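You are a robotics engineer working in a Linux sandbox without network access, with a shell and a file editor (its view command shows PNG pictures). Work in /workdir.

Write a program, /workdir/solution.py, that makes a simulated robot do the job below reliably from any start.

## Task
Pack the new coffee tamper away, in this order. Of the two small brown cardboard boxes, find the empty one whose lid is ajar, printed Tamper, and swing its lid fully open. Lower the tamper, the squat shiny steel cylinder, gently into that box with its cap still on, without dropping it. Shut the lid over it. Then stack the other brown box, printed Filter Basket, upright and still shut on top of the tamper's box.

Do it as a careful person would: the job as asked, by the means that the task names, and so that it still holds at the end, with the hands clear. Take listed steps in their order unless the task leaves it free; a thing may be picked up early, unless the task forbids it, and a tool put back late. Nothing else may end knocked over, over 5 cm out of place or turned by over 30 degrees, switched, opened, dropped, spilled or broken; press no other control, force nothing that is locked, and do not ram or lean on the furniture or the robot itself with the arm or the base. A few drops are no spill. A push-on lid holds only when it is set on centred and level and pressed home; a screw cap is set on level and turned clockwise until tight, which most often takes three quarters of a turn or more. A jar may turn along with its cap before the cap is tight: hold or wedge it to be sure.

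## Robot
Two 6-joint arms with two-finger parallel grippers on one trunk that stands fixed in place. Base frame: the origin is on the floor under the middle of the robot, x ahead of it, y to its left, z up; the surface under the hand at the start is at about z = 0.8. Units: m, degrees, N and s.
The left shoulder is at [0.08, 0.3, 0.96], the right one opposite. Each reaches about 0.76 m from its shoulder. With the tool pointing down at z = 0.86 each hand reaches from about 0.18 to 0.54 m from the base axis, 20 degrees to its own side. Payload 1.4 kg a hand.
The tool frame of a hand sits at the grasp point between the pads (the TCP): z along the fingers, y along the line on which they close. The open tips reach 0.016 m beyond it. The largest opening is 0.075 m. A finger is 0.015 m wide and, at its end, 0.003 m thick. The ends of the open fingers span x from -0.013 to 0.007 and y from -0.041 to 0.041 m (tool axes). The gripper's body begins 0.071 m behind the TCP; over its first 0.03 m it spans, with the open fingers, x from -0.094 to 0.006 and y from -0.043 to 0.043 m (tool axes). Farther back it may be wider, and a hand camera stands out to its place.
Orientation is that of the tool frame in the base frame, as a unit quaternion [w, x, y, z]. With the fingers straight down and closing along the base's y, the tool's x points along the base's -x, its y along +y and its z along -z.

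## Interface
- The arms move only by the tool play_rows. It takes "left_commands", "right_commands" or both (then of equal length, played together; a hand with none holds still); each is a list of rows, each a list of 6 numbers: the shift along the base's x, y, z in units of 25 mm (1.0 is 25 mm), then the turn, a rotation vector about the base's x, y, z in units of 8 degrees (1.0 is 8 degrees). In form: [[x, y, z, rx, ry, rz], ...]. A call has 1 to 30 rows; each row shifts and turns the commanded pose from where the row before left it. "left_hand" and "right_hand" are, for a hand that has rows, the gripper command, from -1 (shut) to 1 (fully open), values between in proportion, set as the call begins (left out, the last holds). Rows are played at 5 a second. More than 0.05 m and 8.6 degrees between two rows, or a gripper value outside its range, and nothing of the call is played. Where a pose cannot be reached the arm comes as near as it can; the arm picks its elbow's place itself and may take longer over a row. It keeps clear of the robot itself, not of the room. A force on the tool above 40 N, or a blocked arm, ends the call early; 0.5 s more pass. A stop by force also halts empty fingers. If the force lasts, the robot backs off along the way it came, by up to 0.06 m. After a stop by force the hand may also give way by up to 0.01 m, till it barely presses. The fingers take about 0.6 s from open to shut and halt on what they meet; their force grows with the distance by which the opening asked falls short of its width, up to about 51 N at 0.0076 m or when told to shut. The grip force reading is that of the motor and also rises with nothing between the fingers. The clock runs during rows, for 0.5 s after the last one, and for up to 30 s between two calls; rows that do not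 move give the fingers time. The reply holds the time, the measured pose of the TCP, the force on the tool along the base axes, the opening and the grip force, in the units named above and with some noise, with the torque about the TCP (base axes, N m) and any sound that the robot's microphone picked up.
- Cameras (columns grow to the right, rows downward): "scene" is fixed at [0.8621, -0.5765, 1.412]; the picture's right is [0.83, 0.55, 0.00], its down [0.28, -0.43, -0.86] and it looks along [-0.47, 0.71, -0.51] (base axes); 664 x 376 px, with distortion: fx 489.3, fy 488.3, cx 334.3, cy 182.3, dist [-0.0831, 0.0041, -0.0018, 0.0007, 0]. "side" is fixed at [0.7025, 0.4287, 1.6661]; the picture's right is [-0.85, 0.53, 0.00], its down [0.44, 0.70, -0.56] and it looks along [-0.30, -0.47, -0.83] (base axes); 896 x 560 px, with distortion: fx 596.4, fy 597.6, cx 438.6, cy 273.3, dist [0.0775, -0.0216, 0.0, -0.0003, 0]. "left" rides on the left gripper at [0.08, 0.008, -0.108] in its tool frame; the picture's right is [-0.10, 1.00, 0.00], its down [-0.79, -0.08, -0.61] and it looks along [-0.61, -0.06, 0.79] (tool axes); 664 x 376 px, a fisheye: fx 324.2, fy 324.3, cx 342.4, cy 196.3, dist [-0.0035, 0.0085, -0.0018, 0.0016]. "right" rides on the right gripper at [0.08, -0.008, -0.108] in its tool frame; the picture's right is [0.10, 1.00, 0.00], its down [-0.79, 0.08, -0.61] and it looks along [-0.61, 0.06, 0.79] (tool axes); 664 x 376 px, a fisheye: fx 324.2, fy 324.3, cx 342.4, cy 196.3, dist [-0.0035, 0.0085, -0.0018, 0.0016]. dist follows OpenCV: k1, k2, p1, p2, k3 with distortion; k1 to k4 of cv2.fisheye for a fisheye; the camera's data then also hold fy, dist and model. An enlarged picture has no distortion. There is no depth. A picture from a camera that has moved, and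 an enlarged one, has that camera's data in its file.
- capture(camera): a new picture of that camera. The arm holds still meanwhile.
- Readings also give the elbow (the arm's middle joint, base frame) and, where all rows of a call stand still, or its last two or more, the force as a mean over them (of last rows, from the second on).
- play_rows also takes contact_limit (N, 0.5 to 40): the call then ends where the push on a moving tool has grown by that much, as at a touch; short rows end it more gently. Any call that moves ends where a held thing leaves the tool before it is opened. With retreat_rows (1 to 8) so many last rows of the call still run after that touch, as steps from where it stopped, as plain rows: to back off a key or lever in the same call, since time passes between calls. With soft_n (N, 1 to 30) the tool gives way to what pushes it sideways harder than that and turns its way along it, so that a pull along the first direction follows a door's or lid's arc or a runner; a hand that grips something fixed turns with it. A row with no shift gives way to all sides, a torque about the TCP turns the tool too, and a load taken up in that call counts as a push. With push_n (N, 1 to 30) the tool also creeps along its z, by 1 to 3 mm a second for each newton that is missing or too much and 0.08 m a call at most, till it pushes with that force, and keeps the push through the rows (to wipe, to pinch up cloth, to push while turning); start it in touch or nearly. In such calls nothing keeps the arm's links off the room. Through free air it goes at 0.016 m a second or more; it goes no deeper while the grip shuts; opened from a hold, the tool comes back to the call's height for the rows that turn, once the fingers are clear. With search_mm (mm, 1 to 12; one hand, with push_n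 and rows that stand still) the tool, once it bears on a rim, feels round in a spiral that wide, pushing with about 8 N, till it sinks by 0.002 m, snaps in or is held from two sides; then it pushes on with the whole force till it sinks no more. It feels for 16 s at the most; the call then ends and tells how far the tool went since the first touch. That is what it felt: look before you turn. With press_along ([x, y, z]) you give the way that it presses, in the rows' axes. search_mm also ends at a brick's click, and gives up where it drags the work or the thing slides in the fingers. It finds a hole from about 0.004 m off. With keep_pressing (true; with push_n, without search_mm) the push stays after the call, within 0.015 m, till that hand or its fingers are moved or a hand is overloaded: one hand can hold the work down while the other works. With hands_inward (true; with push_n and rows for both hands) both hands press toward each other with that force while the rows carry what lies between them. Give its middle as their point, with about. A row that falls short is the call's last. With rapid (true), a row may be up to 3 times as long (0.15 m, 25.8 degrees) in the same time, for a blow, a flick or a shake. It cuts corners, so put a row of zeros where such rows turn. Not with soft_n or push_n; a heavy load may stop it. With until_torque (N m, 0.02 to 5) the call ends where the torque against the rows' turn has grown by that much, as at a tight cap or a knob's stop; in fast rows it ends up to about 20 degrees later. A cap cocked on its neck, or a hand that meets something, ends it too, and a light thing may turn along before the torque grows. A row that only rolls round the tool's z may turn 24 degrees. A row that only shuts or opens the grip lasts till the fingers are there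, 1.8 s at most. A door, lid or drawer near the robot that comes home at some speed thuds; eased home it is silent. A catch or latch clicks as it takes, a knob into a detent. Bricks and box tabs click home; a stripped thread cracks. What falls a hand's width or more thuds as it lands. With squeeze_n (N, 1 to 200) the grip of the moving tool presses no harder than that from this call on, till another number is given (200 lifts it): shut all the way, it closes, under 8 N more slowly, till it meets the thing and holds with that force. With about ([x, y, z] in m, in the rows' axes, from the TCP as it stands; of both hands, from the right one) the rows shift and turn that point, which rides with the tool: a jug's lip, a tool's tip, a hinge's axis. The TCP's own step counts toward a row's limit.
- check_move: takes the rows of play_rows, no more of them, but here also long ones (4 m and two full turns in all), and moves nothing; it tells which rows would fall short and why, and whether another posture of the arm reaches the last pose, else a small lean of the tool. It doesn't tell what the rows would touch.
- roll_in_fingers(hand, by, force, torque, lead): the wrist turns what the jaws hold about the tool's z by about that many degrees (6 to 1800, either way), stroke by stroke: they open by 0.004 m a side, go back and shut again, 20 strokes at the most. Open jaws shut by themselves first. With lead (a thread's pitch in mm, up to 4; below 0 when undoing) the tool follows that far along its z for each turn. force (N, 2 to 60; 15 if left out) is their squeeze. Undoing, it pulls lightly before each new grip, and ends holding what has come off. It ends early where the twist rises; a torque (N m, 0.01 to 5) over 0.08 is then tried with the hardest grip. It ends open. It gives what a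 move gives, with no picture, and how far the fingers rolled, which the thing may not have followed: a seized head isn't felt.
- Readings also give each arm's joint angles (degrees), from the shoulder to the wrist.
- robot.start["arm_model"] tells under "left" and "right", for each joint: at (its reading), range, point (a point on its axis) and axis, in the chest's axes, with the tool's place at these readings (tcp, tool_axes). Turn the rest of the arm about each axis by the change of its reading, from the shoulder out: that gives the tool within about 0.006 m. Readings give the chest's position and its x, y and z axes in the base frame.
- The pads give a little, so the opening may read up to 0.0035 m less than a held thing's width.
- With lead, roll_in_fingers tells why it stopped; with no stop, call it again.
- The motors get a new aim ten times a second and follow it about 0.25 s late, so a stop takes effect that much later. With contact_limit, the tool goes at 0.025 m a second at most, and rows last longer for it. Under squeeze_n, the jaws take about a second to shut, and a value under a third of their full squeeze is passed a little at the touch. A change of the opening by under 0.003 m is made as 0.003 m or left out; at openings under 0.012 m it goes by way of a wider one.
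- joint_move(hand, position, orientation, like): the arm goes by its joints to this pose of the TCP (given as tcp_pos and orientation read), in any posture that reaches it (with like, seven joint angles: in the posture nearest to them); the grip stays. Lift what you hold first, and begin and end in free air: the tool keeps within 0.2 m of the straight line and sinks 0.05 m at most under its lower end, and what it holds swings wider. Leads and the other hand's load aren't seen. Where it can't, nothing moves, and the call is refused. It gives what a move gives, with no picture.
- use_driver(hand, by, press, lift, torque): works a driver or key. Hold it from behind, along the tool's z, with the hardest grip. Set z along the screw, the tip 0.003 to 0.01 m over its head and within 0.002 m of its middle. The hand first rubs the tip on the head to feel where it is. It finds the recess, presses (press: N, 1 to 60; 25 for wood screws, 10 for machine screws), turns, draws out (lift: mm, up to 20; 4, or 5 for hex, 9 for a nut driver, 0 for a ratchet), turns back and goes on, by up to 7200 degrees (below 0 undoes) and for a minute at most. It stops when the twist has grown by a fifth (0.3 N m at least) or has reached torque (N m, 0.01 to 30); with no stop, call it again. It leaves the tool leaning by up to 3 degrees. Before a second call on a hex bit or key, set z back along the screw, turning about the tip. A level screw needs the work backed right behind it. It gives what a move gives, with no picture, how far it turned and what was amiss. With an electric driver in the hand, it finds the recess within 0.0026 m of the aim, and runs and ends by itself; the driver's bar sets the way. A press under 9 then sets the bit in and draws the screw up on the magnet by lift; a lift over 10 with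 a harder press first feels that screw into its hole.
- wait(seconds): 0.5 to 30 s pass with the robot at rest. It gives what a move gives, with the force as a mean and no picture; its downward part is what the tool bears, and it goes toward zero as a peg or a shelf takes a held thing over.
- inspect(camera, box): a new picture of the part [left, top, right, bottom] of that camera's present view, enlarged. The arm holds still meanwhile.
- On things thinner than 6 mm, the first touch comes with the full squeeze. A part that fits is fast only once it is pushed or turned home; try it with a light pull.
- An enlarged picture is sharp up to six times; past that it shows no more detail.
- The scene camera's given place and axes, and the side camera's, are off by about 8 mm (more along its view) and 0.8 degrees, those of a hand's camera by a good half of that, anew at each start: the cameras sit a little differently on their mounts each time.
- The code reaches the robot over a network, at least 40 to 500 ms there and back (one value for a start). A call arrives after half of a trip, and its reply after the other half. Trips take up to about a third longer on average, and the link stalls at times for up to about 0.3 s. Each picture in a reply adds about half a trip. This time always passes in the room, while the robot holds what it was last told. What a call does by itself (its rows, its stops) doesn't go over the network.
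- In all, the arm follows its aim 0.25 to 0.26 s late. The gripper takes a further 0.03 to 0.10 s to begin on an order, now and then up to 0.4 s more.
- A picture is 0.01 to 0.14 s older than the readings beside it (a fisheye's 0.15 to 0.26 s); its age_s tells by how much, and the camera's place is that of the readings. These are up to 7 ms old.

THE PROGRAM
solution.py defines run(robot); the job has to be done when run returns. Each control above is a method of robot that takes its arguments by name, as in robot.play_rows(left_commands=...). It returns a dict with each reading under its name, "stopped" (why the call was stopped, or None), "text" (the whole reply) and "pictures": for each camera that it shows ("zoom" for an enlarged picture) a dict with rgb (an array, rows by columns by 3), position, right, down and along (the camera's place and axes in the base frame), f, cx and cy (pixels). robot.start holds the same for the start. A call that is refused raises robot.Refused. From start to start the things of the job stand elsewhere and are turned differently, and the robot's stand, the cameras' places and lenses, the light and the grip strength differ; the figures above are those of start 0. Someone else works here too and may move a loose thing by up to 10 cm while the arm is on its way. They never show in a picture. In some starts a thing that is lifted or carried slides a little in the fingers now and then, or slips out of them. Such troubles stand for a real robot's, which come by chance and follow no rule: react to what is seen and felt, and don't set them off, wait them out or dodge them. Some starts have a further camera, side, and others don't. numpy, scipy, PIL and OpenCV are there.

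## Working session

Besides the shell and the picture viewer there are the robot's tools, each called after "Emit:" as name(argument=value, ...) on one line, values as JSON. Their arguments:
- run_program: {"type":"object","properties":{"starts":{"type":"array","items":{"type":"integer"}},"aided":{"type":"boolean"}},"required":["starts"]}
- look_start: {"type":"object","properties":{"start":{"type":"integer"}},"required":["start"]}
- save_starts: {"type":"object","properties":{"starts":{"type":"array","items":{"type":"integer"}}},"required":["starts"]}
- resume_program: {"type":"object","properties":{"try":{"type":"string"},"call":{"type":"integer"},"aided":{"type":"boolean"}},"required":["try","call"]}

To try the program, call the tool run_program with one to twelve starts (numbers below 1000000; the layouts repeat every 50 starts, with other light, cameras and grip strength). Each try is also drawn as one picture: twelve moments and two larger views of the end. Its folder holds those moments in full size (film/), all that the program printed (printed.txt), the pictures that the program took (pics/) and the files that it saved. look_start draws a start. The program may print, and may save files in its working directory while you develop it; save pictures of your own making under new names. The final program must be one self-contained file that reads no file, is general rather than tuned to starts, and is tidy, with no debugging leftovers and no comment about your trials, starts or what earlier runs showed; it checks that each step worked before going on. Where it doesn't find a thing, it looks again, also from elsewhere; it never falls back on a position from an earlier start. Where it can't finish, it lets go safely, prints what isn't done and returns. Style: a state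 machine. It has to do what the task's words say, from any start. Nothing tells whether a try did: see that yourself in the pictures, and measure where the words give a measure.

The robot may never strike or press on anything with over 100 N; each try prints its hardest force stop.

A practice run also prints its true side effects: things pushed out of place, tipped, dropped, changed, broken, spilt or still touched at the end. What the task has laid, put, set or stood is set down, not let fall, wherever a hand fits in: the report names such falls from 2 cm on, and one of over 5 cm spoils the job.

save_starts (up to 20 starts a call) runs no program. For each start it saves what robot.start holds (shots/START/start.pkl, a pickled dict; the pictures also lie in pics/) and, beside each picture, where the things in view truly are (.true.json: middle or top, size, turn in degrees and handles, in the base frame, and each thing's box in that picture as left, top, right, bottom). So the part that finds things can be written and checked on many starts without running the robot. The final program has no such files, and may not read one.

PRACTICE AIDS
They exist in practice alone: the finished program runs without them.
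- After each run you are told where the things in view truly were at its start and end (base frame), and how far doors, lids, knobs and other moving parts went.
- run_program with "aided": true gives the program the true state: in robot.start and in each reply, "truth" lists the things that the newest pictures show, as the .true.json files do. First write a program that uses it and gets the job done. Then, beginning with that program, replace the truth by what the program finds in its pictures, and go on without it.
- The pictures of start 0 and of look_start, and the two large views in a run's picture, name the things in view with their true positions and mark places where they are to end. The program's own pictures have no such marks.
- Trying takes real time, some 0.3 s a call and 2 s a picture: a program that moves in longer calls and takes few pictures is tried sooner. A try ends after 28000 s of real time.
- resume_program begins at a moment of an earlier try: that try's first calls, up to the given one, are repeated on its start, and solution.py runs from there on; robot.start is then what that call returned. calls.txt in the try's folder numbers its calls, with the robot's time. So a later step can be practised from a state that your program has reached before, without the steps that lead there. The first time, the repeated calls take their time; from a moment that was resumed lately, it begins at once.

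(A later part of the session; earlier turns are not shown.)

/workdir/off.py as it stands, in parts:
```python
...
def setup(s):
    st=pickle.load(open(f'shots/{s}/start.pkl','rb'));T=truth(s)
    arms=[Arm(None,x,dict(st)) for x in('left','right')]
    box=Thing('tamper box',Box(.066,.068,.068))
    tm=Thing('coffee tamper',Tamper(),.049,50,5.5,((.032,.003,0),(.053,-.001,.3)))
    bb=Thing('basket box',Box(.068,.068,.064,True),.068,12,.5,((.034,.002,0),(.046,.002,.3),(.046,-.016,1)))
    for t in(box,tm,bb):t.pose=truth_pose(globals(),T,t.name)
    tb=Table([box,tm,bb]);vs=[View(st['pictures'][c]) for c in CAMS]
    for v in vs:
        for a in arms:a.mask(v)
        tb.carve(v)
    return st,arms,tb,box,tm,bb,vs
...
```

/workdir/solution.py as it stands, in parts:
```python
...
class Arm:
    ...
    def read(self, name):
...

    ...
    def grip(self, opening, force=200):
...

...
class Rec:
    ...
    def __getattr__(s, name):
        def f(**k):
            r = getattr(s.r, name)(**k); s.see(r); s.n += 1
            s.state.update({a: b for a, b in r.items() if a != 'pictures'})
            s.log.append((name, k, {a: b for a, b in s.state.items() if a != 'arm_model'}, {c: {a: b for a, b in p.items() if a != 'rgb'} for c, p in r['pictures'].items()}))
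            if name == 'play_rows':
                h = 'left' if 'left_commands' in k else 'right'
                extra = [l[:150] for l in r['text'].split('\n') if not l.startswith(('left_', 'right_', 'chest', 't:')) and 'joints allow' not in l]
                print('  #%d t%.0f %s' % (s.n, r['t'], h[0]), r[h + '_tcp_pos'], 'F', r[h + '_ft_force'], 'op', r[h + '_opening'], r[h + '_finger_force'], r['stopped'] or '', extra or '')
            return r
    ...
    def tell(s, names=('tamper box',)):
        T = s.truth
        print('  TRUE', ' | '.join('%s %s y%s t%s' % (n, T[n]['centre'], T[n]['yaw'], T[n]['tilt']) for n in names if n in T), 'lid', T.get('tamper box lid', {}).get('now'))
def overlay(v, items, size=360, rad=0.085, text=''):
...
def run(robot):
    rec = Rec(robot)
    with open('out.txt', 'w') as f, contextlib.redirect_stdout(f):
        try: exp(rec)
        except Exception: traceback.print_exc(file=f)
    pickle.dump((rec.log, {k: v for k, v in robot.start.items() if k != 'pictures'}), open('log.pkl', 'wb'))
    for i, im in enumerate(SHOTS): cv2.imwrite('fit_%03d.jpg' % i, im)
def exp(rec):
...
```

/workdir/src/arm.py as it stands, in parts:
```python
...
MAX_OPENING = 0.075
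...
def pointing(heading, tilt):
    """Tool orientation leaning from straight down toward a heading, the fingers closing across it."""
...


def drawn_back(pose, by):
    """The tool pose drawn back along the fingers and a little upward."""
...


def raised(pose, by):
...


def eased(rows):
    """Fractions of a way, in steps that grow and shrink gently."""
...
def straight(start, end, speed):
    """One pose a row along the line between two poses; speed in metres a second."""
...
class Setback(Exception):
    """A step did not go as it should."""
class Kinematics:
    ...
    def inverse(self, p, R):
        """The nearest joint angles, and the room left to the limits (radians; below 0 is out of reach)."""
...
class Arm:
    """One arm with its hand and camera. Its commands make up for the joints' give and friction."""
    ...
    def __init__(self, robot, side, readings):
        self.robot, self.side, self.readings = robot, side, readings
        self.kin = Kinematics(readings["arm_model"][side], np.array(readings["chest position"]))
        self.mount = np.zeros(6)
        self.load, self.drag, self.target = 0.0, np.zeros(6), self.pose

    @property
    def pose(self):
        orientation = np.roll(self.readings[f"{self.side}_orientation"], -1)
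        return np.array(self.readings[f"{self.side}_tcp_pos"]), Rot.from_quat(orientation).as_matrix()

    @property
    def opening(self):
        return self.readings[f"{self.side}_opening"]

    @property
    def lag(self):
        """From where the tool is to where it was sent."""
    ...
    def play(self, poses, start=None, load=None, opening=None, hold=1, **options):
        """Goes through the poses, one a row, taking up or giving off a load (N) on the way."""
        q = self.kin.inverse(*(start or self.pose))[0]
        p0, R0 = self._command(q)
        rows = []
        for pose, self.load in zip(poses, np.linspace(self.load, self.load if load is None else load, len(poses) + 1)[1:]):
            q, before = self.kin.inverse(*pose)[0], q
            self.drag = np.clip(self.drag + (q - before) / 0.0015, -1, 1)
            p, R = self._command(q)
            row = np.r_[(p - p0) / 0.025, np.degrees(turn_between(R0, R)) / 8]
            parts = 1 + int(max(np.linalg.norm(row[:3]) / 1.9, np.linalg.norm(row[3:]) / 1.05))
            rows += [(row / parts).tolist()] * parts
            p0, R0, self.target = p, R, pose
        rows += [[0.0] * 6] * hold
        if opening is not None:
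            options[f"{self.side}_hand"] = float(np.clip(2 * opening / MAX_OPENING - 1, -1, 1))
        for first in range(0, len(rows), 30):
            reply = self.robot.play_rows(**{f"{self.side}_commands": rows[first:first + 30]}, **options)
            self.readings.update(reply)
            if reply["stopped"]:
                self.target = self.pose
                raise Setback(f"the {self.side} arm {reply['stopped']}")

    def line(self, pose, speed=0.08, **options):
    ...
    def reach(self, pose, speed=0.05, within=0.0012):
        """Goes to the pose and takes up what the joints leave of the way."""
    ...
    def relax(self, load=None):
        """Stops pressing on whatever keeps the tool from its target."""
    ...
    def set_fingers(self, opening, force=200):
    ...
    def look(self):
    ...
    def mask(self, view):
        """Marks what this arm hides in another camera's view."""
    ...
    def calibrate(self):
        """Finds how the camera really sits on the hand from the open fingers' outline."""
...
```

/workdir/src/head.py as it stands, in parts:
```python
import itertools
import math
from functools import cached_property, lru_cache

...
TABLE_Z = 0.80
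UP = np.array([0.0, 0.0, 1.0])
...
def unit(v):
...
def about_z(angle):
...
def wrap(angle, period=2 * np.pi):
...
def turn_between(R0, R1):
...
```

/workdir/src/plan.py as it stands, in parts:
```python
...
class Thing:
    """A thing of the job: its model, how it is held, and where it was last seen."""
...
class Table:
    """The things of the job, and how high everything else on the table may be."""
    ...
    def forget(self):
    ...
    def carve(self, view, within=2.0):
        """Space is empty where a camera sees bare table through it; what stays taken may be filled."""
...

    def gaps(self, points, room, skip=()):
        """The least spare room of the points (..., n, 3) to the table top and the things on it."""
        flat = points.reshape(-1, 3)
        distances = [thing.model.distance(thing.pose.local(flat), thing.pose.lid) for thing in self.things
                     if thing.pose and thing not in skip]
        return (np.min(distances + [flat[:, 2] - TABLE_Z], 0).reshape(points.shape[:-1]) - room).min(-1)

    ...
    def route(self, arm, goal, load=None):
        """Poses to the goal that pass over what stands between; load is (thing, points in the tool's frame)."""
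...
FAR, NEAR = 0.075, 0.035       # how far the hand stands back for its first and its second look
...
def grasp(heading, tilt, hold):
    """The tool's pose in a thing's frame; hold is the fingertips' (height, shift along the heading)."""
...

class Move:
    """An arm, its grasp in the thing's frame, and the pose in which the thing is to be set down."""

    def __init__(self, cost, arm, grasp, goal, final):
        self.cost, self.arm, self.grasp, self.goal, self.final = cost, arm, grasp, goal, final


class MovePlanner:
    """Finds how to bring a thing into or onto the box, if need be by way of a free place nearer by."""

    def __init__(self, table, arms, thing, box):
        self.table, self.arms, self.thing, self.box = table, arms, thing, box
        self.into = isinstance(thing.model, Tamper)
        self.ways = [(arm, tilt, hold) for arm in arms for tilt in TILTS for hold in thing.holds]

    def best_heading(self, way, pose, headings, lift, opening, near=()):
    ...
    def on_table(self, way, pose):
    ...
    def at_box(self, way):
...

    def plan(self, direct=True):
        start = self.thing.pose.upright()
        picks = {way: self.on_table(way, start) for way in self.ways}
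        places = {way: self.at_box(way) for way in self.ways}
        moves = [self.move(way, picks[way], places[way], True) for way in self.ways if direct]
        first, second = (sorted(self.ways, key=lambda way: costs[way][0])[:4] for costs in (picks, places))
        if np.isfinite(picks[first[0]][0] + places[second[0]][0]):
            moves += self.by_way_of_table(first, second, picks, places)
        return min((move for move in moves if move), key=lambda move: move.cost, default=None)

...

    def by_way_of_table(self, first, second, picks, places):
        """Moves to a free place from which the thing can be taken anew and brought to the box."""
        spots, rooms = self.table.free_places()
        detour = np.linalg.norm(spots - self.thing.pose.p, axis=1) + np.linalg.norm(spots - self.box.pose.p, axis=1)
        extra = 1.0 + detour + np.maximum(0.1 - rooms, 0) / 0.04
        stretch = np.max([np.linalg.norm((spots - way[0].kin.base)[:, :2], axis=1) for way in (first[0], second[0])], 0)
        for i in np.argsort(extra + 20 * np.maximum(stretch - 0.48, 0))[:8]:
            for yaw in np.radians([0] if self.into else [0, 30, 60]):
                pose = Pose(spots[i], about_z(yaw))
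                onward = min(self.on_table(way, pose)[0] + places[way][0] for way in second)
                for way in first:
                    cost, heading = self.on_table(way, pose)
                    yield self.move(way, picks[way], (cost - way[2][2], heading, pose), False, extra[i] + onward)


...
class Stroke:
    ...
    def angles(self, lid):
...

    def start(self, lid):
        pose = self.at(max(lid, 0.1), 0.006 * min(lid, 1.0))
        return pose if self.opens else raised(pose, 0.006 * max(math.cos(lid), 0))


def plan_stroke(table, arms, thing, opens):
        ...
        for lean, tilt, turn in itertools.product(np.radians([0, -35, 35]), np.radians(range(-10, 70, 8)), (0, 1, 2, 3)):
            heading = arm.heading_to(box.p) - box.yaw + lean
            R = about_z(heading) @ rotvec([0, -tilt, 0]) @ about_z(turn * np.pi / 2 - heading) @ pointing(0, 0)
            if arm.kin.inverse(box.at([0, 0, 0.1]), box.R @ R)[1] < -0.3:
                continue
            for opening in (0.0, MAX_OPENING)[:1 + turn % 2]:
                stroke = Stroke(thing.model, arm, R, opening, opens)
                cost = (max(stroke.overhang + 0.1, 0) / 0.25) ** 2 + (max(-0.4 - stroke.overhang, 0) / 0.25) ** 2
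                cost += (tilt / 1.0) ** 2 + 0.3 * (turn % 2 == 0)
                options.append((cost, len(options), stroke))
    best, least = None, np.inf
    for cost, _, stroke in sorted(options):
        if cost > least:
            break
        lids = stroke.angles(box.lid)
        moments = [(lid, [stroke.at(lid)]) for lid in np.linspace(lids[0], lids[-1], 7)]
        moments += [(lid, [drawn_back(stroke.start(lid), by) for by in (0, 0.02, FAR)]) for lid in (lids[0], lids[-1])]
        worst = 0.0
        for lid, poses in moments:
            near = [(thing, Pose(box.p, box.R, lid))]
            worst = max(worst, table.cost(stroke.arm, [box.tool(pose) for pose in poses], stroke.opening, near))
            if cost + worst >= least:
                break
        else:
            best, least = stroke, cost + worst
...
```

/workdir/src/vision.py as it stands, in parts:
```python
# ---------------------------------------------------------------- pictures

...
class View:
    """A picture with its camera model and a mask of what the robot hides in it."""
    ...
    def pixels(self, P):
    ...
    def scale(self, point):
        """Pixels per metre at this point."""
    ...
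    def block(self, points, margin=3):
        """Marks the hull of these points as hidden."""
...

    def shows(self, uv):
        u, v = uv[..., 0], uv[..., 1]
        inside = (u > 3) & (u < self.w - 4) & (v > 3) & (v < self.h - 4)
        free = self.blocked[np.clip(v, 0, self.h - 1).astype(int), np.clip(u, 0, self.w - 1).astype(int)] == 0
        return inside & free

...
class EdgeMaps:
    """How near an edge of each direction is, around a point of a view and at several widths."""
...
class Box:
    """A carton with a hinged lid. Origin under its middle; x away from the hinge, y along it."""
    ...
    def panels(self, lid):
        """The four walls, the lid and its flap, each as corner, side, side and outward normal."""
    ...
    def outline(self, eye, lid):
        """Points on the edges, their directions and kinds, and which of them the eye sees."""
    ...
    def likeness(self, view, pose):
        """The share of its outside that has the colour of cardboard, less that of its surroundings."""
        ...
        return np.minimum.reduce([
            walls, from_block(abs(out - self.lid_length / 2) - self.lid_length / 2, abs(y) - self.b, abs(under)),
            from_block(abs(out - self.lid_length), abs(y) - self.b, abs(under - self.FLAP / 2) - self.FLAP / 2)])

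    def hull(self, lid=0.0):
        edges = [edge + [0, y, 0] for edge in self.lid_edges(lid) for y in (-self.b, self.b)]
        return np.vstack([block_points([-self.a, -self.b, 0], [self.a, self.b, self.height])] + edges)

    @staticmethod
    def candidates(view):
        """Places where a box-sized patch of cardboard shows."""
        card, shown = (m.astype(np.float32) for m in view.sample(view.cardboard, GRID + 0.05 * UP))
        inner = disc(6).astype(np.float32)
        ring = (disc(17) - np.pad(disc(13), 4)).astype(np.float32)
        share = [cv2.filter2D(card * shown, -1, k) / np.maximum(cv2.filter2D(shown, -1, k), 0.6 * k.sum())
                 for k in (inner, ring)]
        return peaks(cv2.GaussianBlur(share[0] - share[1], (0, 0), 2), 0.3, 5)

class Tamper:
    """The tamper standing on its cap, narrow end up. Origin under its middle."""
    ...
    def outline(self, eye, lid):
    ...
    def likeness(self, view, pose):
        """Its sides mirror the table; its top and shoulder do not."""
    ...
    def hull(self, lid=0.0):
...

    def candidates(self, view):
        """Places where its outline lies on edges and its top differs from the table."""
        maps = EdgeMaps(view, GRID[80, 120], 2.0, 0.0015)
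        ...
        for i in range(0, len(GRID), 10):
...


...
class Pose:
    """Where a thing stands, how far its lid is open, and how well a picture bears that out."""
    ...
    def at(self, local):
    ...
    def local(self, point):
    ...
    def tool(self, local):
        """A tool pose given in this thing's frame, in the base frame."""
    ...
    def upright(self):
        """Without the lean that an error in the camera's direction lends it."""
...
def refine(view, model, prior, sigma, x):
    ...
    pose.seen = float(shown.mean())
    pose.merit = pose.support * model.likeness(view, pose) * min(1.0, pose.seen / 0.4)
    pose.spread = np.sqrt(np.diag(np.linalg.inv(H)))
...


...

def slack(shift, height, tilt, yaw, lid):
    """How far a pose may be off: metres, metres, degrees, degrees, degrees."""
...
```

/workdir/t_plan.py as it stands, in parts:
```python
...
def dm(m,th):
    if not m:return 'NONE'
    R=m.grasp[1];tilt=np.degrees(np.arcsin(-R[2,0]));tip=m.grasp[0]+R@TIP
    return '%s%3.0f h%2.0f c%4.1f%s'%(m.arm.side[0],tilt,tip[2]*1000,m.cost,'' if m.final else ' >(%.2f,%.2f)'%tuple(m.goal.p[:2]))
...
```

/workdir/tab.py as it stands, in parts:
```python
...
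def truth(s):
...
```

```bash
cd /workdir; python3 - <<'E'
s=open('src/vision.py').read()
s=s.replace('''    def shows(self, uv):''','''    def without(self, screens):
        """A copy in which the hull of each set of points is hidden too."""
        view = copy.copy(self)
        view.blocked = self.blocked.copy()
        for points in screens:
            view.block(points)
        return view

    def shows(self, uv):''')
s=s.replace('''    @staticmethod
    def candidates(view):''','''    def screens(self, lid):
        """Convex parts that hide what lies behind them."""
        if self.shut:
            return [self.hull()]
        return [np.array([corner, corner + u, corner + u + v, corner + v]) for corner, u, v, _ in self.panels(lid)]

    @staticmethod
    def candidates(view):''')
s=s.replace('''    def candidates(self, view):''','''    def screens(self, lid):
        return [self.hull()]

    def candidates(self, view):''')
s=s.replace("model.likeness(view, pose) * min(1.0, pose.seen / 0.4)","model.likeness(view, pose) * min(1.0, pose.seen / 0.3)")
s=s.replace('''def slack(''','''def recognise(view, model, place, lids):
    """The best fit near a place, however the thing is turned."""
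    sigma = slack(0.012, 0.008, 3 if view.fisheye else 1, 8, 6)
    maps = EdgeMaps(view, place + 0.05 * UP, 0.14)
    fits = [fit(view, model, Pose(place, about_z(yaw), lid), sigma, maps) for yaw in model.yaws for lid in lids]
    return max(fits, key=lambda pose: pose.merit)


def slack(''')
open('src/vision.py','w').write(s)
s=open('src/head.py').read().replace('import itertools','import copy\nimport itertools').replace('from functools','from enum import Enum, auto\nfrom functools')
open('src/head.py','w').write(s)
s=open('src/plan.py').read()
s=s.replace('''    def gaps(self''','''    def sight(self, view, thing, prior, sigma):
        """Fits a thing in a view, leaving out what other things hide of it."""
        def depth(points):
            return np.linalg.norm(points.mean(0) - view.p)
        screens = [other.pose.at(points) for other in self.things if other.pose and other is not thing
                   for points in other.model.screens(other.pose.lid)]
        middle = prior.at([[0, 0, thing.model.height / 2]])
        return fit(view.without([s for s in screens if depth(s) < depth(middle) - 0.005]), thing.model, prior, sigma)

    def gaps(self''')
a=s.index('class Move:');b=s.index('class MovePlanner')
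s=s[:a]+'''class Move:
    """A way to hold a thing (arm, tilt, hold), the heading of the grasp, and where to set the thing down."""

    def __init__(self, cost, way, heading, goal, final):
        self.cost, self.way, self.heading, self.goal, self.final = cost, way, heading, goal, final
        self.arm, self.opening = way[0], MAX_OPENING

    def entry(self, lid):
        return grasp(self.heading, *self.way[1:])


'''+s[b:]
a=s.index('    def plan(self');b=s.index('    def by_way_of_table')
s=s[:a]+'''    def plan(self, begun=None, direct=True):
        """The best move, or None; begun is a move whose grasp is already made."""
        start = self.thing.pose.upright()
        picks = {begun.way: (0.0, begun.heading)} if begun else {way: self.on_table(way, start) for way in self.ways}
        places = {way: self.at_box(way) for way in self.ways}
        moves = [self.move(way, picks[way], places[way], True) for way in picks if direct]
        first, second = (sorted(costs, key=lambda way: costs[way][0])[:4] for costs in (picks, places))
        if np.isfinite(picks[first[0]][0] + places[second[0]][0]):
            moves += self.by_way_of_table(first, second, picks, places)
        return min((move for move in moves if move), key=lambda move: move.cost, default=None)

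    @staticmethod
    def move(way, pick, place, final, extra=0.0):
        cost = pick[0] + place[0] + extra + 0.3 * way[0].resting
        if np.isfinite(cost):
            return Move(cost, way, pick[1], Pose(place[2].p, place[2].R @ about_z(place[1] - pick[1])), final)

'''+s[b:]
s=s.replace("    def start(self, lid):","    def entry(self, lid):").replace("stroke.start(lid)","stroke.entry(lid)")
s=s.replace("cost += (tilt / 1.0) ** 2 + 0.3 * (turn % 2 == 0)","cost += (tilt / 0.9) ** 2 + 0.3 * (turn % 2 == 0) + 0.3 * arm.resting")
open('src/plan.py','w').write(s)
s=open('src/arm.py').read()
s=s.replace('''        self.load, self.drag, self.target = 0.0, np.zeros(6), self.pose
''','''        self.load, self.drag, self.target = 0.0, np.zeros(6), self.pose
        self.outward = np.sign(self.kin.base[1])
        self.rest = self.lookout(0.1, 0.21, 0.99, 25)

    def lookout(self, heading, distance, z, tilt):
        """A tool pose high over the table; the heading counts away from the other arm, the tilt is in degrees."""
        R = about_z(heading * self.outward)
        return np.r_[(self.kin.base + distance * R[:, 0])[:2], z], R @ pointing(0, np.radians(tilt))

    @property
    def resting(self):
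        return np.linalg.norm(self.pose[0] - self.rest[0]) < 0.03
''')
open('src/arm.py','w').write(s)
s=open('t_plan.py').read().replace("R=m.grasp[1];","g=m.entry(0);R=g[1];").replace("m.grasp[0]","g[0]");open('t_plan.py','w').write(s)
E
cat > src/job.py <<'E'


# ---------------------------------------------------------------- the job

class State(Enum):
    PREPARE = auto()
    SURVEY = auto()
    OPEN_LID = auto()
    PICK = auto()
    SET_ASIDE = auto()
    LOWER_IN = auto()
    SHUT_LID = auto()
    STACK = auto()
    CHECK = auto()
    RECOVER = auto()
    GIVE_UP = auto()
    DONE = auto()


LID_AJAR, LID_OPEN, LID_SHUT = np.radians([45, 144, 3])
TRUST = 0.36                    # the least merit of a fit that is believed
WIDE, CLOSE = slack(0.018, 0.008, 3, 6, 6), slack(0.005, 0.004, 3, 3, 3)
IN_HAND = slack(0.004, 0.005, 4, 2, 0)
MOST_SETBACKS, MOST_STATES = 10, 80


class Job:
    """A state machine: each state's method does one step, checks it, and returns the next state."""

    def __init__(self, robot):
        self.robot = robot
        readings = dict(robot.start)
        self.arms = [Arm(robot, side, readings) for side in ("left", "right")]
        self.cameras = [name for name in ("side", "scene") if name in robot.start["pictures"]]
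        self.box = Thing("tamper box", Box(0.066, 0.068, 0.068))
        self.tamper = Thing("tamper", Tamper(), width=0.049, force=60, weight=5.5,
                            holds=((0.032, 0.003, 0.0), (0.053, -0.001, 0.3)))
        self.basket = Thing("basket box", Box(0.068, 0.068, 0.064, shut=True), width=0.068, force=14, weight=0.5,
                            holds=((0.034, 0.002, 0.0), (0.046, 0.002, 0.3), (0.046, -0.016, 1.0)))
        self.table = Table([self.box, self.tamper, self.basket])
        self.lid = LID_AJAR
        self.packed = False
        self.move = self.grip = None
        self.setbacks = 0

    def run(self):
        state = State.PREPARE
        for count in itertools.count():
            if state is State.DONE:
                return
            if count > MOST_STATES or self.setbacks > MOST_SETBACKS:
                state = State.GIVE_UP
            try:
                state = getattr(self, state.name.lower())()
            except (Setback, self.robot.Refused) as trouble:
                print(f"{state.name}: {trouble}")
                self.setbacks += 1
                state = State.DONE if state is State.GIVE_UP else State.RECOVER

    @property
    def cargo(self):
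        return self.basket if self.packed else self.tamper

    @property
    def stacked(self):
        return bool(self.box.pose and self.basket.pose) and self.off_seat(self.basket) < 0.015

    def next_step(self):
        if not self.packed:
            return State.PICK if self.box.pose.lid > LID_OPEN else State.OPEN_LID
        if self.stacked:
            return State.CHECK
        return State.PICK if self.box.pose.lid < LID_SHUT else State.SHUT_LID

    def seat(self, thing):
        """Where a thing belongs, in the frame of the tamper's box."""
        return (Box.WALL + self.box.model.height * (thing is self.basket)) * UP

    def off_seat(self, thing):
        return np.linalg.norm(self.box.pose.local(thing.pose.p) - self.seat(thing))

    # ---- states

    def prepare(self):
        for arm in self.arms:
            arm.line(raised(arm.pose, 0.085), opening=MAX_OPENING, hold=3)
            arm.calibrate()
            self.park(arm)
        return State.SURVEY

    def survey(self):
        """Finds the things with the fixed cameras and, where those don't show them, with the hands' cameras."""
        wanted = [self.box, self.basket] if self.packed else [self.box, self.tamper, self.basket]
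        wanted = [thing for thing in wanted if not (self.grip and thing is self.cargo)]
        before = {thing: thing.pose for thing in wanted}
        for thing in wanted:
            thing.pose = None
        views = []
        for view, enlarge in self.overviews(wanted):
            views.append(view)
            self.find(view, enlarge, before)
        if not self.grip:
            self.table.forget()
        for view in views:
            self.table.carve(view, 0.45 if view.fisheye else 2.0)
        missing = [thing for thing in wanted if not thing.pose]
        for thing in missing:
            thing.pose = before[thing]
        if missing and self.grip:
            return self.replan(direct=False)
        if missing:
            raise Setback("can't find the " + " or the ".join(thing.name for thing in missing))
        return self.replan() if self.grip else self.next_step()

    def open_lid(self):
        self.swing_lid(True)
        if self.box.pose.lid < LID_OPEN:
            raise Setback("the lid is not fully open")
        return self.next_step()

    def shut_lid(self):
        self.swing_lid(False)
        if self.box.pose.lid > LID_SHUT:
            raise Setback("the lid is not shut")
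        return self.next_step()

    def pick(self):
        thing = self.cargo
        move = self.move = self.close_in(thing, lambda: MovePlanner(self.table, self.arms, thing, self.box).plan())
        arm = move.arm
        arm.set_fingers(0, thing.force)
        if not self.fingers_hold():
            raise Setback(f"the fingers missed the {thing.name}")
        self.watch(arm, thing, CLOSE)
        self.note_grip()
        move.goal.R = move.goal.R @ thing.pose.upright().R.T @ thing.pose.R if not move.final else move.goal.R
        arm.play([raised(arm.pose, s * 0.003) for s in eased(5)], load=thing.weight)
        arm.line(raised(arm.pose, 0.022), 0.04)
        self.check_grip()
        return self.delivery()

    def set_aside(self):
        """Stands the thing on a free place of the table, to be taken anew from there."""
        arm, goal = self.move.arm, self.move.goal
        self.travel(arm, raised(self.tool_for(goal), 0.025))
        self.check_grip()
        self.set_down(goal, 0.012)
        self.let_go(MAX_OPENING)
        arm.line(drawn_back(arm.pose, FAR))
        self.watch(arm, self.cargo, WIDE)
        return self.next_step()

    def lower_in(self):
        arm, tamper, box = self.move.arm, self.tamper, self.box
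        goal = self.bring_over(box.model.height + 0.005, 0.0008)
        for height in box.model.height - np.array([0.001, 0.008, 0.02, 0.04]):
            arm.line(raised(self.tool_for(goal), height), 0.015)
            if arm.lag[2] < -0.005:
                arm.relax()
                raise Setback("the tamper has met the rim")
        self.set_down(goal, 0.007)
        self.let_go(tamper.width + 0.005)
        arm.line(raised(arm.pose, 0.025), 0.03)
        arm.line(drawn_back(arm.pose, NEAR), opening=MAX_OPENING)
        view = arm.look()
        tamper.pose = None
        self.watch(arm, box, CLOSE, view)
        self.find_seated(view, tamper)
        if not self.packed:
            raise Setback("the tamper doesn't show in its box")
        return self.next_step()

    def stack(self):
        arm = self.move.arm
        self.set_down(self.bring_over(0.012, 0.002), 0.007)
        self.let_go(MAX_OPENING)
        arm.line(drawn_back(arm.pose, NEAR), 0.03)
        arm.line(drawn_back(arm.pose, NEAR))
        view = arm.look()
        self.watch(arm, self.basket, CLOSE, view)
        self.watch(arm, self.box, CLOSE, view)
        if not self.stacked:
            raise Setback("the basket box doesn't stand on the other")
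        return State.CHECK

    def check(self):
        """With the hands clear, looks whether the stack still stands."""
        for arm in self.arms:
            self.park(arm)
        verdicts = []
        for camera in self.cameras:
            view = self.enlarged(camera, self.overview(camera), self.basket.pose.p - 0.02 * UP)
            verdicts.append(self.table.sight(view, self.basket, self.basket.pose.upright(), WIDE))
            if verdicts[-1].merit > TRUST:
                break
        else:
            if any(pose.seen > 0.7 for pose in verdicts):
                raise Setback("the stack doesn't show any more")
        print("The tamper is packed, its box is shut, and the basket box stands on it.")
        return State.DONE

    def recover(self):
        """Draws back, keeping hold of what is still held, so that the table can be surveyed again."""
        if self.grip and self.fingers_hold():
            arm = self.move.arm
            arm.line(raised(arm.pose, max(TABLE_Z + 0.09 - self.carried().p[2], 0.005)), 0.04)
            self.check_grip(keep=False)
            return State.SURVEY
        self.grip = None
        for arm in self.arms:
            if not arm.resting:
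                arm.relax(load=0.0)
                arm.set_fingers(MAX_OPENING if arm.opening > 0.02 else 0.0, 5)
                arm.line(drawn_back(arm.pose, 0.05), 0.05)
                self.park(arm)
        return State.SURVEY

    def give_up(self):
        steps = ["open the tamper's box", "lower the tamper into it", "shut its lid", "stack the basket box on it"]
        done = 2 + (self.lid < LID_SHUT) if self.packed else int(self.lid > LID_OPEN)
        print("Not done: " + "; ".join(steps[done:]) + ".")
        if self.grip and self.fingers_hold():
            self.replan(direct=False)
            self.set_aside()
        self.grip = None
        self.recover()
        return State.DONE

    # ---- finding things

    def overview(self, camera):
        return self.masked(self.robot.capture(camera=camera)["pictures"][camera])

    def masked(self, pic):
        view = View(pic)
        for arm in self.arms:
            arm.mask(view)
        return view

    def enlarged(self, camera, view, place):
        half = 0.12 * view.scale(place) * np.array([view.w / view.h, 1])
        size = np.array([view.w, view.h])
        corner = np.clip(view.pixels(place + 0.05 * UP) - half, 0, size - 2 * half)
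        box = np.r_[corner, corner + 2 * half].astype(int).tolist()
        return self.masked(self.robot.inspect(camera=camera, box=box)["pictures"]["zoom"])

    def overviews(self, wanted):
        """Views of the table, each with a means to enlarge a place, till all that is wanted has been found."""
        for camera in self.cameras:
            view = self.overview(camera)
            yield view, partial(self.enlarged, camera, view)
        for arm in self.arms:
            for distance, tilt in ((0.28, 18), (0.38, 35), (0.48, 45)):
                if self.grip or all(thing.pose for thing in wanted) and self.setbacks < 3:
                    break
                self.travel(arm, arm.lookout(-0.45, distance, 1.01, tilt))
                view = arm.look()
                yield view, lambda place: view
            if not self.grip:
                self.park(arm)

    def find(self, view, enlarge, before):
        """Looks closer at likely places for those things that have no pose; before holds their last ones."""
        def known(place):
            return any(thing.pose and np.linalg.norm((thing.pose.p - place)[:2]) < 0.05 for thing in self.table.things)

        for kind in (Box, Tamper):
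            things = [thing for thing in before if isinstance(thing.model, kind)]
            if all(thing.pose for thing in things):
                continue
            for place in things[0].model.candidates(view):
                if not all(thing.pose for thing in things) and not known(place):
                    self.identify(enlarge(place), place, things, before)
        if self.box.pose and self.cargo in before and not self.cargo.pose:
            self.find_seated(enlarge(self.box.pose.p + self.seat(self.cargo)), self.cargo)

    def identify(self, view, place, things, before):
        """Gives the thing that stands at a place its pose. Two shut boxes are told apart by their last places."""
        if self.packed and self.lid < LID_AJAR / 3:
            things = [min(things, key=lambda thing: np.linalg.norm(before[thing].p - place))]
        fits = [(recognise(view, thing.model, place, self.lids_to_try(thing)), thing) for thing in things]
        pose, thing = max(fits, key=lambda found: found[0].merit)
        if pose.merit > TRUST and not thing.pose:
            self.believe(thing, pose)

    def lids_to_try(self, thing):
        if thing is not self.box:
            return [0.0]
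        return [self.lid] + list(np.radians(range(0, 151, 25)) if self.setbacks else [])

    def find_seated(self, view, thing):
        """Looks for the thing where it belongs: in the box or on it."""
        box = self.box.pose
        pose = self.table.sight(view, thing, Pose(box.at(self.seat(thing)), box.R), slack(0.003, 0.004, 2, 2, 0))
        if pose.merit > TRUST:
            thing.pose = pose
            if thing is self.tamper and self.off_seat(thing) < 0.009:
                self.packed, thing.pose = True, None

    def believe(self, thing, pose):
        thing.pose = pose
        if thing is self.box:
            self.lid = pose.lid

    def watch(self, arm, thing, sigma, view=None):
        """Takes a thing's pose from the hand's camera and returns how far it is from the last one."""
        view, prior = view or arm.look(), thing.pose.upright()
        pose = self.table.sight(view, thing, prior, sigma)
        if pose.merit < TRUST:
            raise Setback(f"the {thing.name} isn't where it was last seen")
        self.believe(thing, pose)
        self.table.carve(view, 0.35)
        return np.linalg.norm(pose.upright().p - prior.p) + 0.05 * abs(wrap(pose.yaw - prior.yaw))

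    # ---- moving the hands

    def park(self, arm):
        if not arm.resting:
            arm.play(self.table.route(arm, arm.rest))

    def travel(self, arm, pose):
        for other in self.arms:
            if other is not arm:
                self.park(other)
        if np.linalg.norm(pose[0] - arm.pose[0]) < 0.03 and np.linalg.norm(turn_between(arm.pose[1], pose[1])) < 0.2:
            arm.line(pose)
        else:
            load = self.grip and (self.cargo, self.grip.at(self.cargo.model.hull()))
            arm.play(self.table.route(arm, pose, load))

    def close_in(self, thing, planner):
        """Plans a grasp or stroke and brings the hand to its beginning, looking again on the way."""
        for _ in range(4):
            plan = planner()
            if plan is None:
                raise Setback(f"no arm can get at the {thing.name}")
            arm = plan.arm
            self.travel(arm, drawn_back(thing.pose.upright().tool(plan.entry(thing.pose.lid)), FAR))
            if abs(arm.opening - plan.opening) > 0.003:
                arm.set_fingers(plan.opening, 5)
            if self.watch(arm, thing, WIDE) < 0.01:
                break
        for back in (NEAR, 0.0, 0.0, 0.0):
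            arm.reach(drawn_back(thing.pose.tool(plan.entry(thing.pose.lid)), back))
            if self.watch(arm, thing, CLOSE) > 0.015:
                raise Setback(f"the {thing.name} has moved")
            if np.linalg.norm(thing.pose.tool(plan.entry(thing.pose.lid))[0] - arm.pose[0]) < 0.0022:
                break
        return plan

    def swing_lid(self, opens):
        box = self.box
        stroke = self.close_in(box, lambda: plan_stroke(self.table, self.arms, box, opens))
        arm, lids = stroke.arm, stroke.angles(box.pose.lid)
        for part in np.array_split(lids, 1 + len(lids) // 8):
            corners = [arm.pose] + [box.pose.tool(stroke.at(lid)) for lid in part]
            arm.play([pose for a, b in zip(corners, corners[1:]) for pose in straight(a, b, 0.025)], hold=0)
            self.lid = box.pose.lid = part[-1]
        if not opens:
            arm.line(raised(arm.pose, -0.018), 0.015, hold=3)
            arm.relax()
        self.lid = box.pose.lid = np.radians(150 if opens else 0)
        clear = box.pose.tool(stroke.entry(box.pose.lid))
        arm.line(clear, 0.03)
        arm.line(drawn_back(clear, 0.05))
        self.watch(arm, box, slack(0.008, 0.004, 3, 5, 12))

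    # ---- carrying

    def fingers_hold(self):
        return -0.006 < self.move.arm.opening - self.cargo.width < 0.012

    def note_grip(self):
        (p, R), pose = self.move.arm.pose, self.cargo.pose
        self.grip = Pose((pose.p - p) @ R, R.T @ pose.R)

    def carried(self):
        p, R = self.move.arm.pose
        return Pose(p + R @ self.grip.p, R @ self.grip.R)

    def tool_for(self, goal):
        """The tool pose at which the held thing has this pose."""
        R = goal.R @ self.grip.R.T
        return goal.p - R @ self.grip.p, R

    def check_grip(self, keep=True):
        """Sees how the thing sits in the fingers now, and returns the view."""
        thing, view = self.cargo, self.move.arm.look()
        if not self.fingers_hold():
            raise Setback(f"the {thing.name} has slipped out of the fingers")
        for sigma in (IN_HAND, 3 * IN_HAND):
            thing.pose = fit(view, thing.model, self.carried(), sigma)
            if thing.pose.merit > TRUST:
                self.note_grip()
                return view
        thing.pose = self.carried()
        if keep:
            raise Setback(f"can't make out how the {thing.name} sits in the fingers")

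    def replan(self, direct=True):
        move = MovePlanner(self.table, self.arms, self.cargo, self.box).plan(self.move, direct)
        if move is None:
            raise Setback(f"no place to take the {self.cargo.name} to")
        self.move = move
        return self.delivery()

    def delivery(self):
        return State.SET_ASIDE if not self.move.final else State.STACK if self.packed else State.LOWER_IN

    def bring_over(self, height, within):
        """Looks at the box from beside it, then centres the held thing this high over its seat, which it returns."""
        arm, thing, box = self.move.arm, self.cargo, self.box
        turn = wrap(self.move.goal.yaw - box.pose.yaw)

        def goal():
            return Pose(box.pose.at(self.seat(thing)), box.pose.R @ about_z(np.pi / 2 * round(turn / (np.pi / 2))))

        def over(extra=0.0):
            p, R = self.tool_for(goal())
            return p + (height + extra) * box.pose.R[:, 2], R

        box.pose = box.pose.upright()
        p, R = over(0.015)
        sides = [side * 0.08 * unit(R[:, 1] * [1, 1, 0]) for side in (1, -1)]
        side = min(sides, key=lambda s: np.linalg.norm(p + s - arm.pose[0]) + (arm.kin.inverse(p + s, R)[1] < 0.03)
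                   + 2 * (box.pose.lid > LID_OPEN and s @ box.pose.R[:, 0] < -0.04))
        self.travel(arm, (p + side, R))
        if self.watch(arm, box, WIDE, self.check_grip()) > 0.025:
            raise Setback("the box has moved")
        arm.line(over(0.012), 0.06)
        for extra in (0.005, 0, 0, 0, 0):
            arm.reach(over(extra), 0.03, within)
            pose = self.table.sight(self.check_grip(), box, box.pose, slack(0.003, 0.003, 1, 1, 1))
            if pose.support < 0.45:
                raise Setback("the box isn't under the hand")
            box.pose = pose
            if not extra and np.linalg.norm((over()[0] - arm.pose[0])[:2]) < 1.5 * within:
                break
        return goal()

    def set_down(self, goal, doubt):
        """Lowers the held thing to within doubt of the goal, then on in short steps till it bears."""
        arm = self.move.arm
        arm.line(raised(self.tool_for(goal), doubt), 0.025)
        for _ in range(round(2 * doubt / 0.0025) + 3):
            z = arm.pose[0][2]
            arm.play(straight(arm.target, raised(arm.target, -0.0025), 0.006), start=arm.target, hold=2)
            if z - arm.pose[0][2] < 0.001 and arm.lag[2] < -0.0045:
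                return
        raise Setback(f"nothing bears the {self.cargo.name}")

    def let_go(self, opening):
        arm = self.move.arm
        arm.relax(load=0.0)
        self.cargo.pose, self.grip = self.carried(), None
        arm.set_fingers(opening)


def run(robot):
    Job(robot).run()
E
sed -i 's/import cached_property, lru_cache/import cached_property, lru_cache, partial/' src/head.py
cat > src/dev.py <<'E'


# ===== DEV
import pickle, io, contextlib, traceback, time
TN = {'tamper': 'coffee tamper'}
class Rec:
    def __init__(s, robot):
        s.r = robot; s.start = robot.start; s.Refused = robot.Refused; s.log = []; s.truth = {}; s.n = 0; s.npic = 0
        s.see(robot.start); s.state = {k: v for k, v in robot.start.items() if k != 'pictures'}
    def see(s, r):
        for t in r.get('truth', []): s.truth[t['name']] = t
    def __getattr__(s, name):
        def f(**k):
            r = getattr(s.r, name)(**k); s.see(r); s.n += 1
            s.state.update({a: b for a, b in r.items() if a != 'pictures'})
            s.log.append((name, k, {a: b for a, b in s.state.items() if a != 'arm_model'}, {c: {a: b for a, b in p.items() if a != 'rgb'} for c, p in r['pictures'].items()}))
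            if name == 'play_rows':
                h = 'left' if 'left_commands' in k else 'right'
                extra = [l[:170] for l in r['text'].split('\n') if not l.startswith(('left_', 'right_', 'chest', 't:', 'truth')) and 'joints allow' not in l and l.strip()]
                a = JOB.arms[h == 'right']; lag = (a.target[0] - np.array(r[h + '_tcp_pos'])) * 1000
                print('    #%d t%.0f %s n%d' % (s.n, r['t'], h[0], len(k[h + '_commands'])), r[h + '_tcp_pos'], 'lag', lag.round(1), 'F', r[h + '_ft_force'], 'op', r[h + '_opening'], r[h + '_finger_force'], s.brief(), *(['!!', extra] if extra else []))
            return r
        return f
    def brief(s):
        T = s.truth
        if not T: return ''
        f = lambda n: '%s/%s' % ([round(x * 1000) for x in T[n]['centre']], T[n]['tilt']) if n in T else ''
        return '| B%s L%s %s' % (f('tamper box'), T.get('tamper box lid', {}).get('now'), f('basket box' if JOB.packed else 'coffee tamper'))
    def pose(s, name):
        t = s.truth.get(TN.get(name, name))
        if not t: return None
        if name == 'tamper': return Pose(np.array(t['centre']) - [0, 0, .040])
        return Pose(np.array(t['centre']) - [0, 0, t['size'][2] / 2], about_z(np.radians(t['yaw'] + 90)), np.radians(s.truth.get(name + ' lid', {}).get('now', 0)))
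def overlay(v, m, p, size=300, rad=0.085, text=''):
    c = v.pixels(p.at([0, 0, 0.055])); r = rad * v.scale(p.at([0, 0, 0.055])); S = size / 2 / r
    M = np.array([[S, 0, size / 2 - S * c[0]], [0, S, size / 2 - S * c[1]]])
    im = (255 * (v.rgb[:, :, ::-1] / 255.) ** 0.75).astype(np.uint8); im[v.blocked > 0] = im[v.blocked > 0] * 0.75 + np.array([50, 0, 0])
    im = cv2.warpAffine(im, M, (size, size), flags=cv2.INTER_LINEAR)
    P, T, k, vis = m.outline(p.local(v.p), p.lid)
    for u in v.pixels(p.at(P[vis])): cv2.circle(im, tuple((np.clip(u @ M[:, :2].T + M[:, 2], -999, 999) * 4).round().astype(int)), 4, (0, 255, 0), -1, cv2.LINE_AA, 2)
    cv2.putText(im, text + ' m%.2f s%.2f v%.2f' % (p.merit, p.support, p.seen), (3, 14), 0, 0.45, (255, 255, 255), 1)
    return im
SHOTS = []; FITS = []; DEPTH = [0]
def desc(p):
    return '%s yaw %.1f tilt %s lid %.1f m%.2f s%.2f v%.2f' % ((p.p * 1000).round(1), np.degrees(p.yaw), np.degrees(p.R[:2, 2]).round(1), np.degrees(p.lid), p.merit, p.support, p.seen)
def traced(fn):
    def g(view, model, *a):
        DEPTH[0] += 1; pose = fn(view, model, *a); DEPTH[0] -= 1
        if not DEPTH[0]:
            name = next(t.name for t in JOB.table.things if t.model is model); tp = REC.pose(name)
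            err = ' ERR %s y%.1f l%.1f' % (((pose.upright().p - tp.p) * 1000).round(1), np.degrees(wrap(pose.yaw - tp.yaw, np.pi / 2)) * (name != 'tamper'), np.degrees(pose.lid - tp.lid)) if tp else ''
            print('  f%d #%d %s %s' % (len(SHOTS), REC.n, fn.__name__[:3], name), desc(pose) + err)
            SHOTS.append(overlay(view, model, pose, text='f%d' % len(SHOTS)))
            FITS.append(dict(n=REC.n, name=name, fn=fn.__name__, p=pose.p, R=pose.R, lid=pose.lid, merit=pose.merit, cam=(view.p, view.R), blocked=np.packbits(view.blocked), shape=view.blocked.shape, truth=dict(REC.truth)))
        return pose
    return g
fit = traced(fit); recognise = traced(recognise)
def stated(name):
    fn = getattr(Job, name)
    def g(self):
        print('==', name.upper(), '#%d' % REC.n); return fn(self)
    setattr(Job, name, g)
for _s in State:
    if _s is not State.DONE: stated(_s.name.lower())
_mp = MovePlanner.plan
def _plan(self, *a):
    m = _mp(self, *a)
    print('  plan', m and (m.arm.side, round(np.degrees(m.way[1])), m.way[2], round(np.degrees(m.heading)), 'cost %.1f' % m.cost, m.final, m.goal.p.round(3).tolist())); return m
MovePlanner.plan = _plan
_ps = plan_stroke
def plan_stroke(*a):
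    k = _ps(*a)
    print('  plan', k and (k.arm.side, 'tilt %.0f' % np.degrees(np.arccos(-k.R[2, 2])), 'over %.0f' % np.degrees(k.overhang), k.opening)); return k
def run(robot):
    global REC, JOB
    REC = Rec(robot); t0 = time.process_time()
    with open('out.txt', 'w') as f, contextlib.redirect_stdout(f):
        try:
            JOB = Job(REC); JOB.run()
        except Exception: traceback.print_exc(file=f)
        print('cpu %.0f' % (time.process_time() - t0), 'mounts', [(a.mount * 1000).round(1).tolist() for a in JOB.arms])
    pickle.dump((REC.log, {k: v for k, v in robot.start.items() if k != 'pictures'}), open('log.pkl', 'wb'))
    pickle.dump(FITS, open('fits.pkl', 'wb'))
    for i, im in enumerate(SHOTS): cv2.imwrite('fit_%03d.jpg' % i, im)
E
cat > mk.sh <<'E'
cat src/head.py src/vision.py src/arm.py src/plan.py src/job.py > solution.py
[ "$1" = final ] || cat src/dev.py >> solution.py
python3 -c "import ast;ast.parse(open('solution.py').read())"
E
sh mk.sh; python3 t_plan.py 0 2; python3 - <<'E'
exec(open('off.py').read())
st,arms,tb,box,tm,bb,vs=setup(0)
for a in arms:
    for P in (a.rest,a.lookout(-.45,.28,1.01,18),a.lookout(-.45,.38,1.01,35),a.lookout(-.45,.48,1.01,45),raised(a.pose,.085)):
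        q,r=a.kin.inverse(*P);print(np.degrees(q).round(),round(r,2))
print(np.degrees(a.kin.limits))
E
```

```text
0 l t30 o -6 open | r 52 h37 c 2.8 >(0.31,0.04), r 12 h54 c 0.5 | l t30 o -8 open | l 55 h39 c 0.2 1s
1 r t38 o-15 shut | r 61 h59 c 4.9 >(0.51,-0.12), r 40 h57 c 3.1 | r t46 o-37 shut | l 61 h52 c 3.7 >(0.47,-0.04), r 49 h39 c 0.2 1s
[ -6. -27. 124.  59.  90.   0.] 0.51
[ 26.  -5. 102.  65.  90.   0.] 0.4
[ 26.   1. 101.  43.  90.   0.] 0.78
[26. 15. 89. 30. 90.  0.] 1.01
[-0. 24. 77. 78. 90. -0.] 0.17
[ -6. -27. 124.  59.  90.  -0.] 0.51
[ 26.  -5. 102.  65.  90.  -0.] 0.4
[ 26.   1. 101.  43.  90.  -0.] 0.78
[26. 15. 89. 30. 90. -0.] 1.01
[ 0. 24. 77. 78. 90. -0.] 0.17
[[-148.  -88.    2.  -88.    2. -118.]
 [ 173.  118.  175.   88.  178.  118.]]
```

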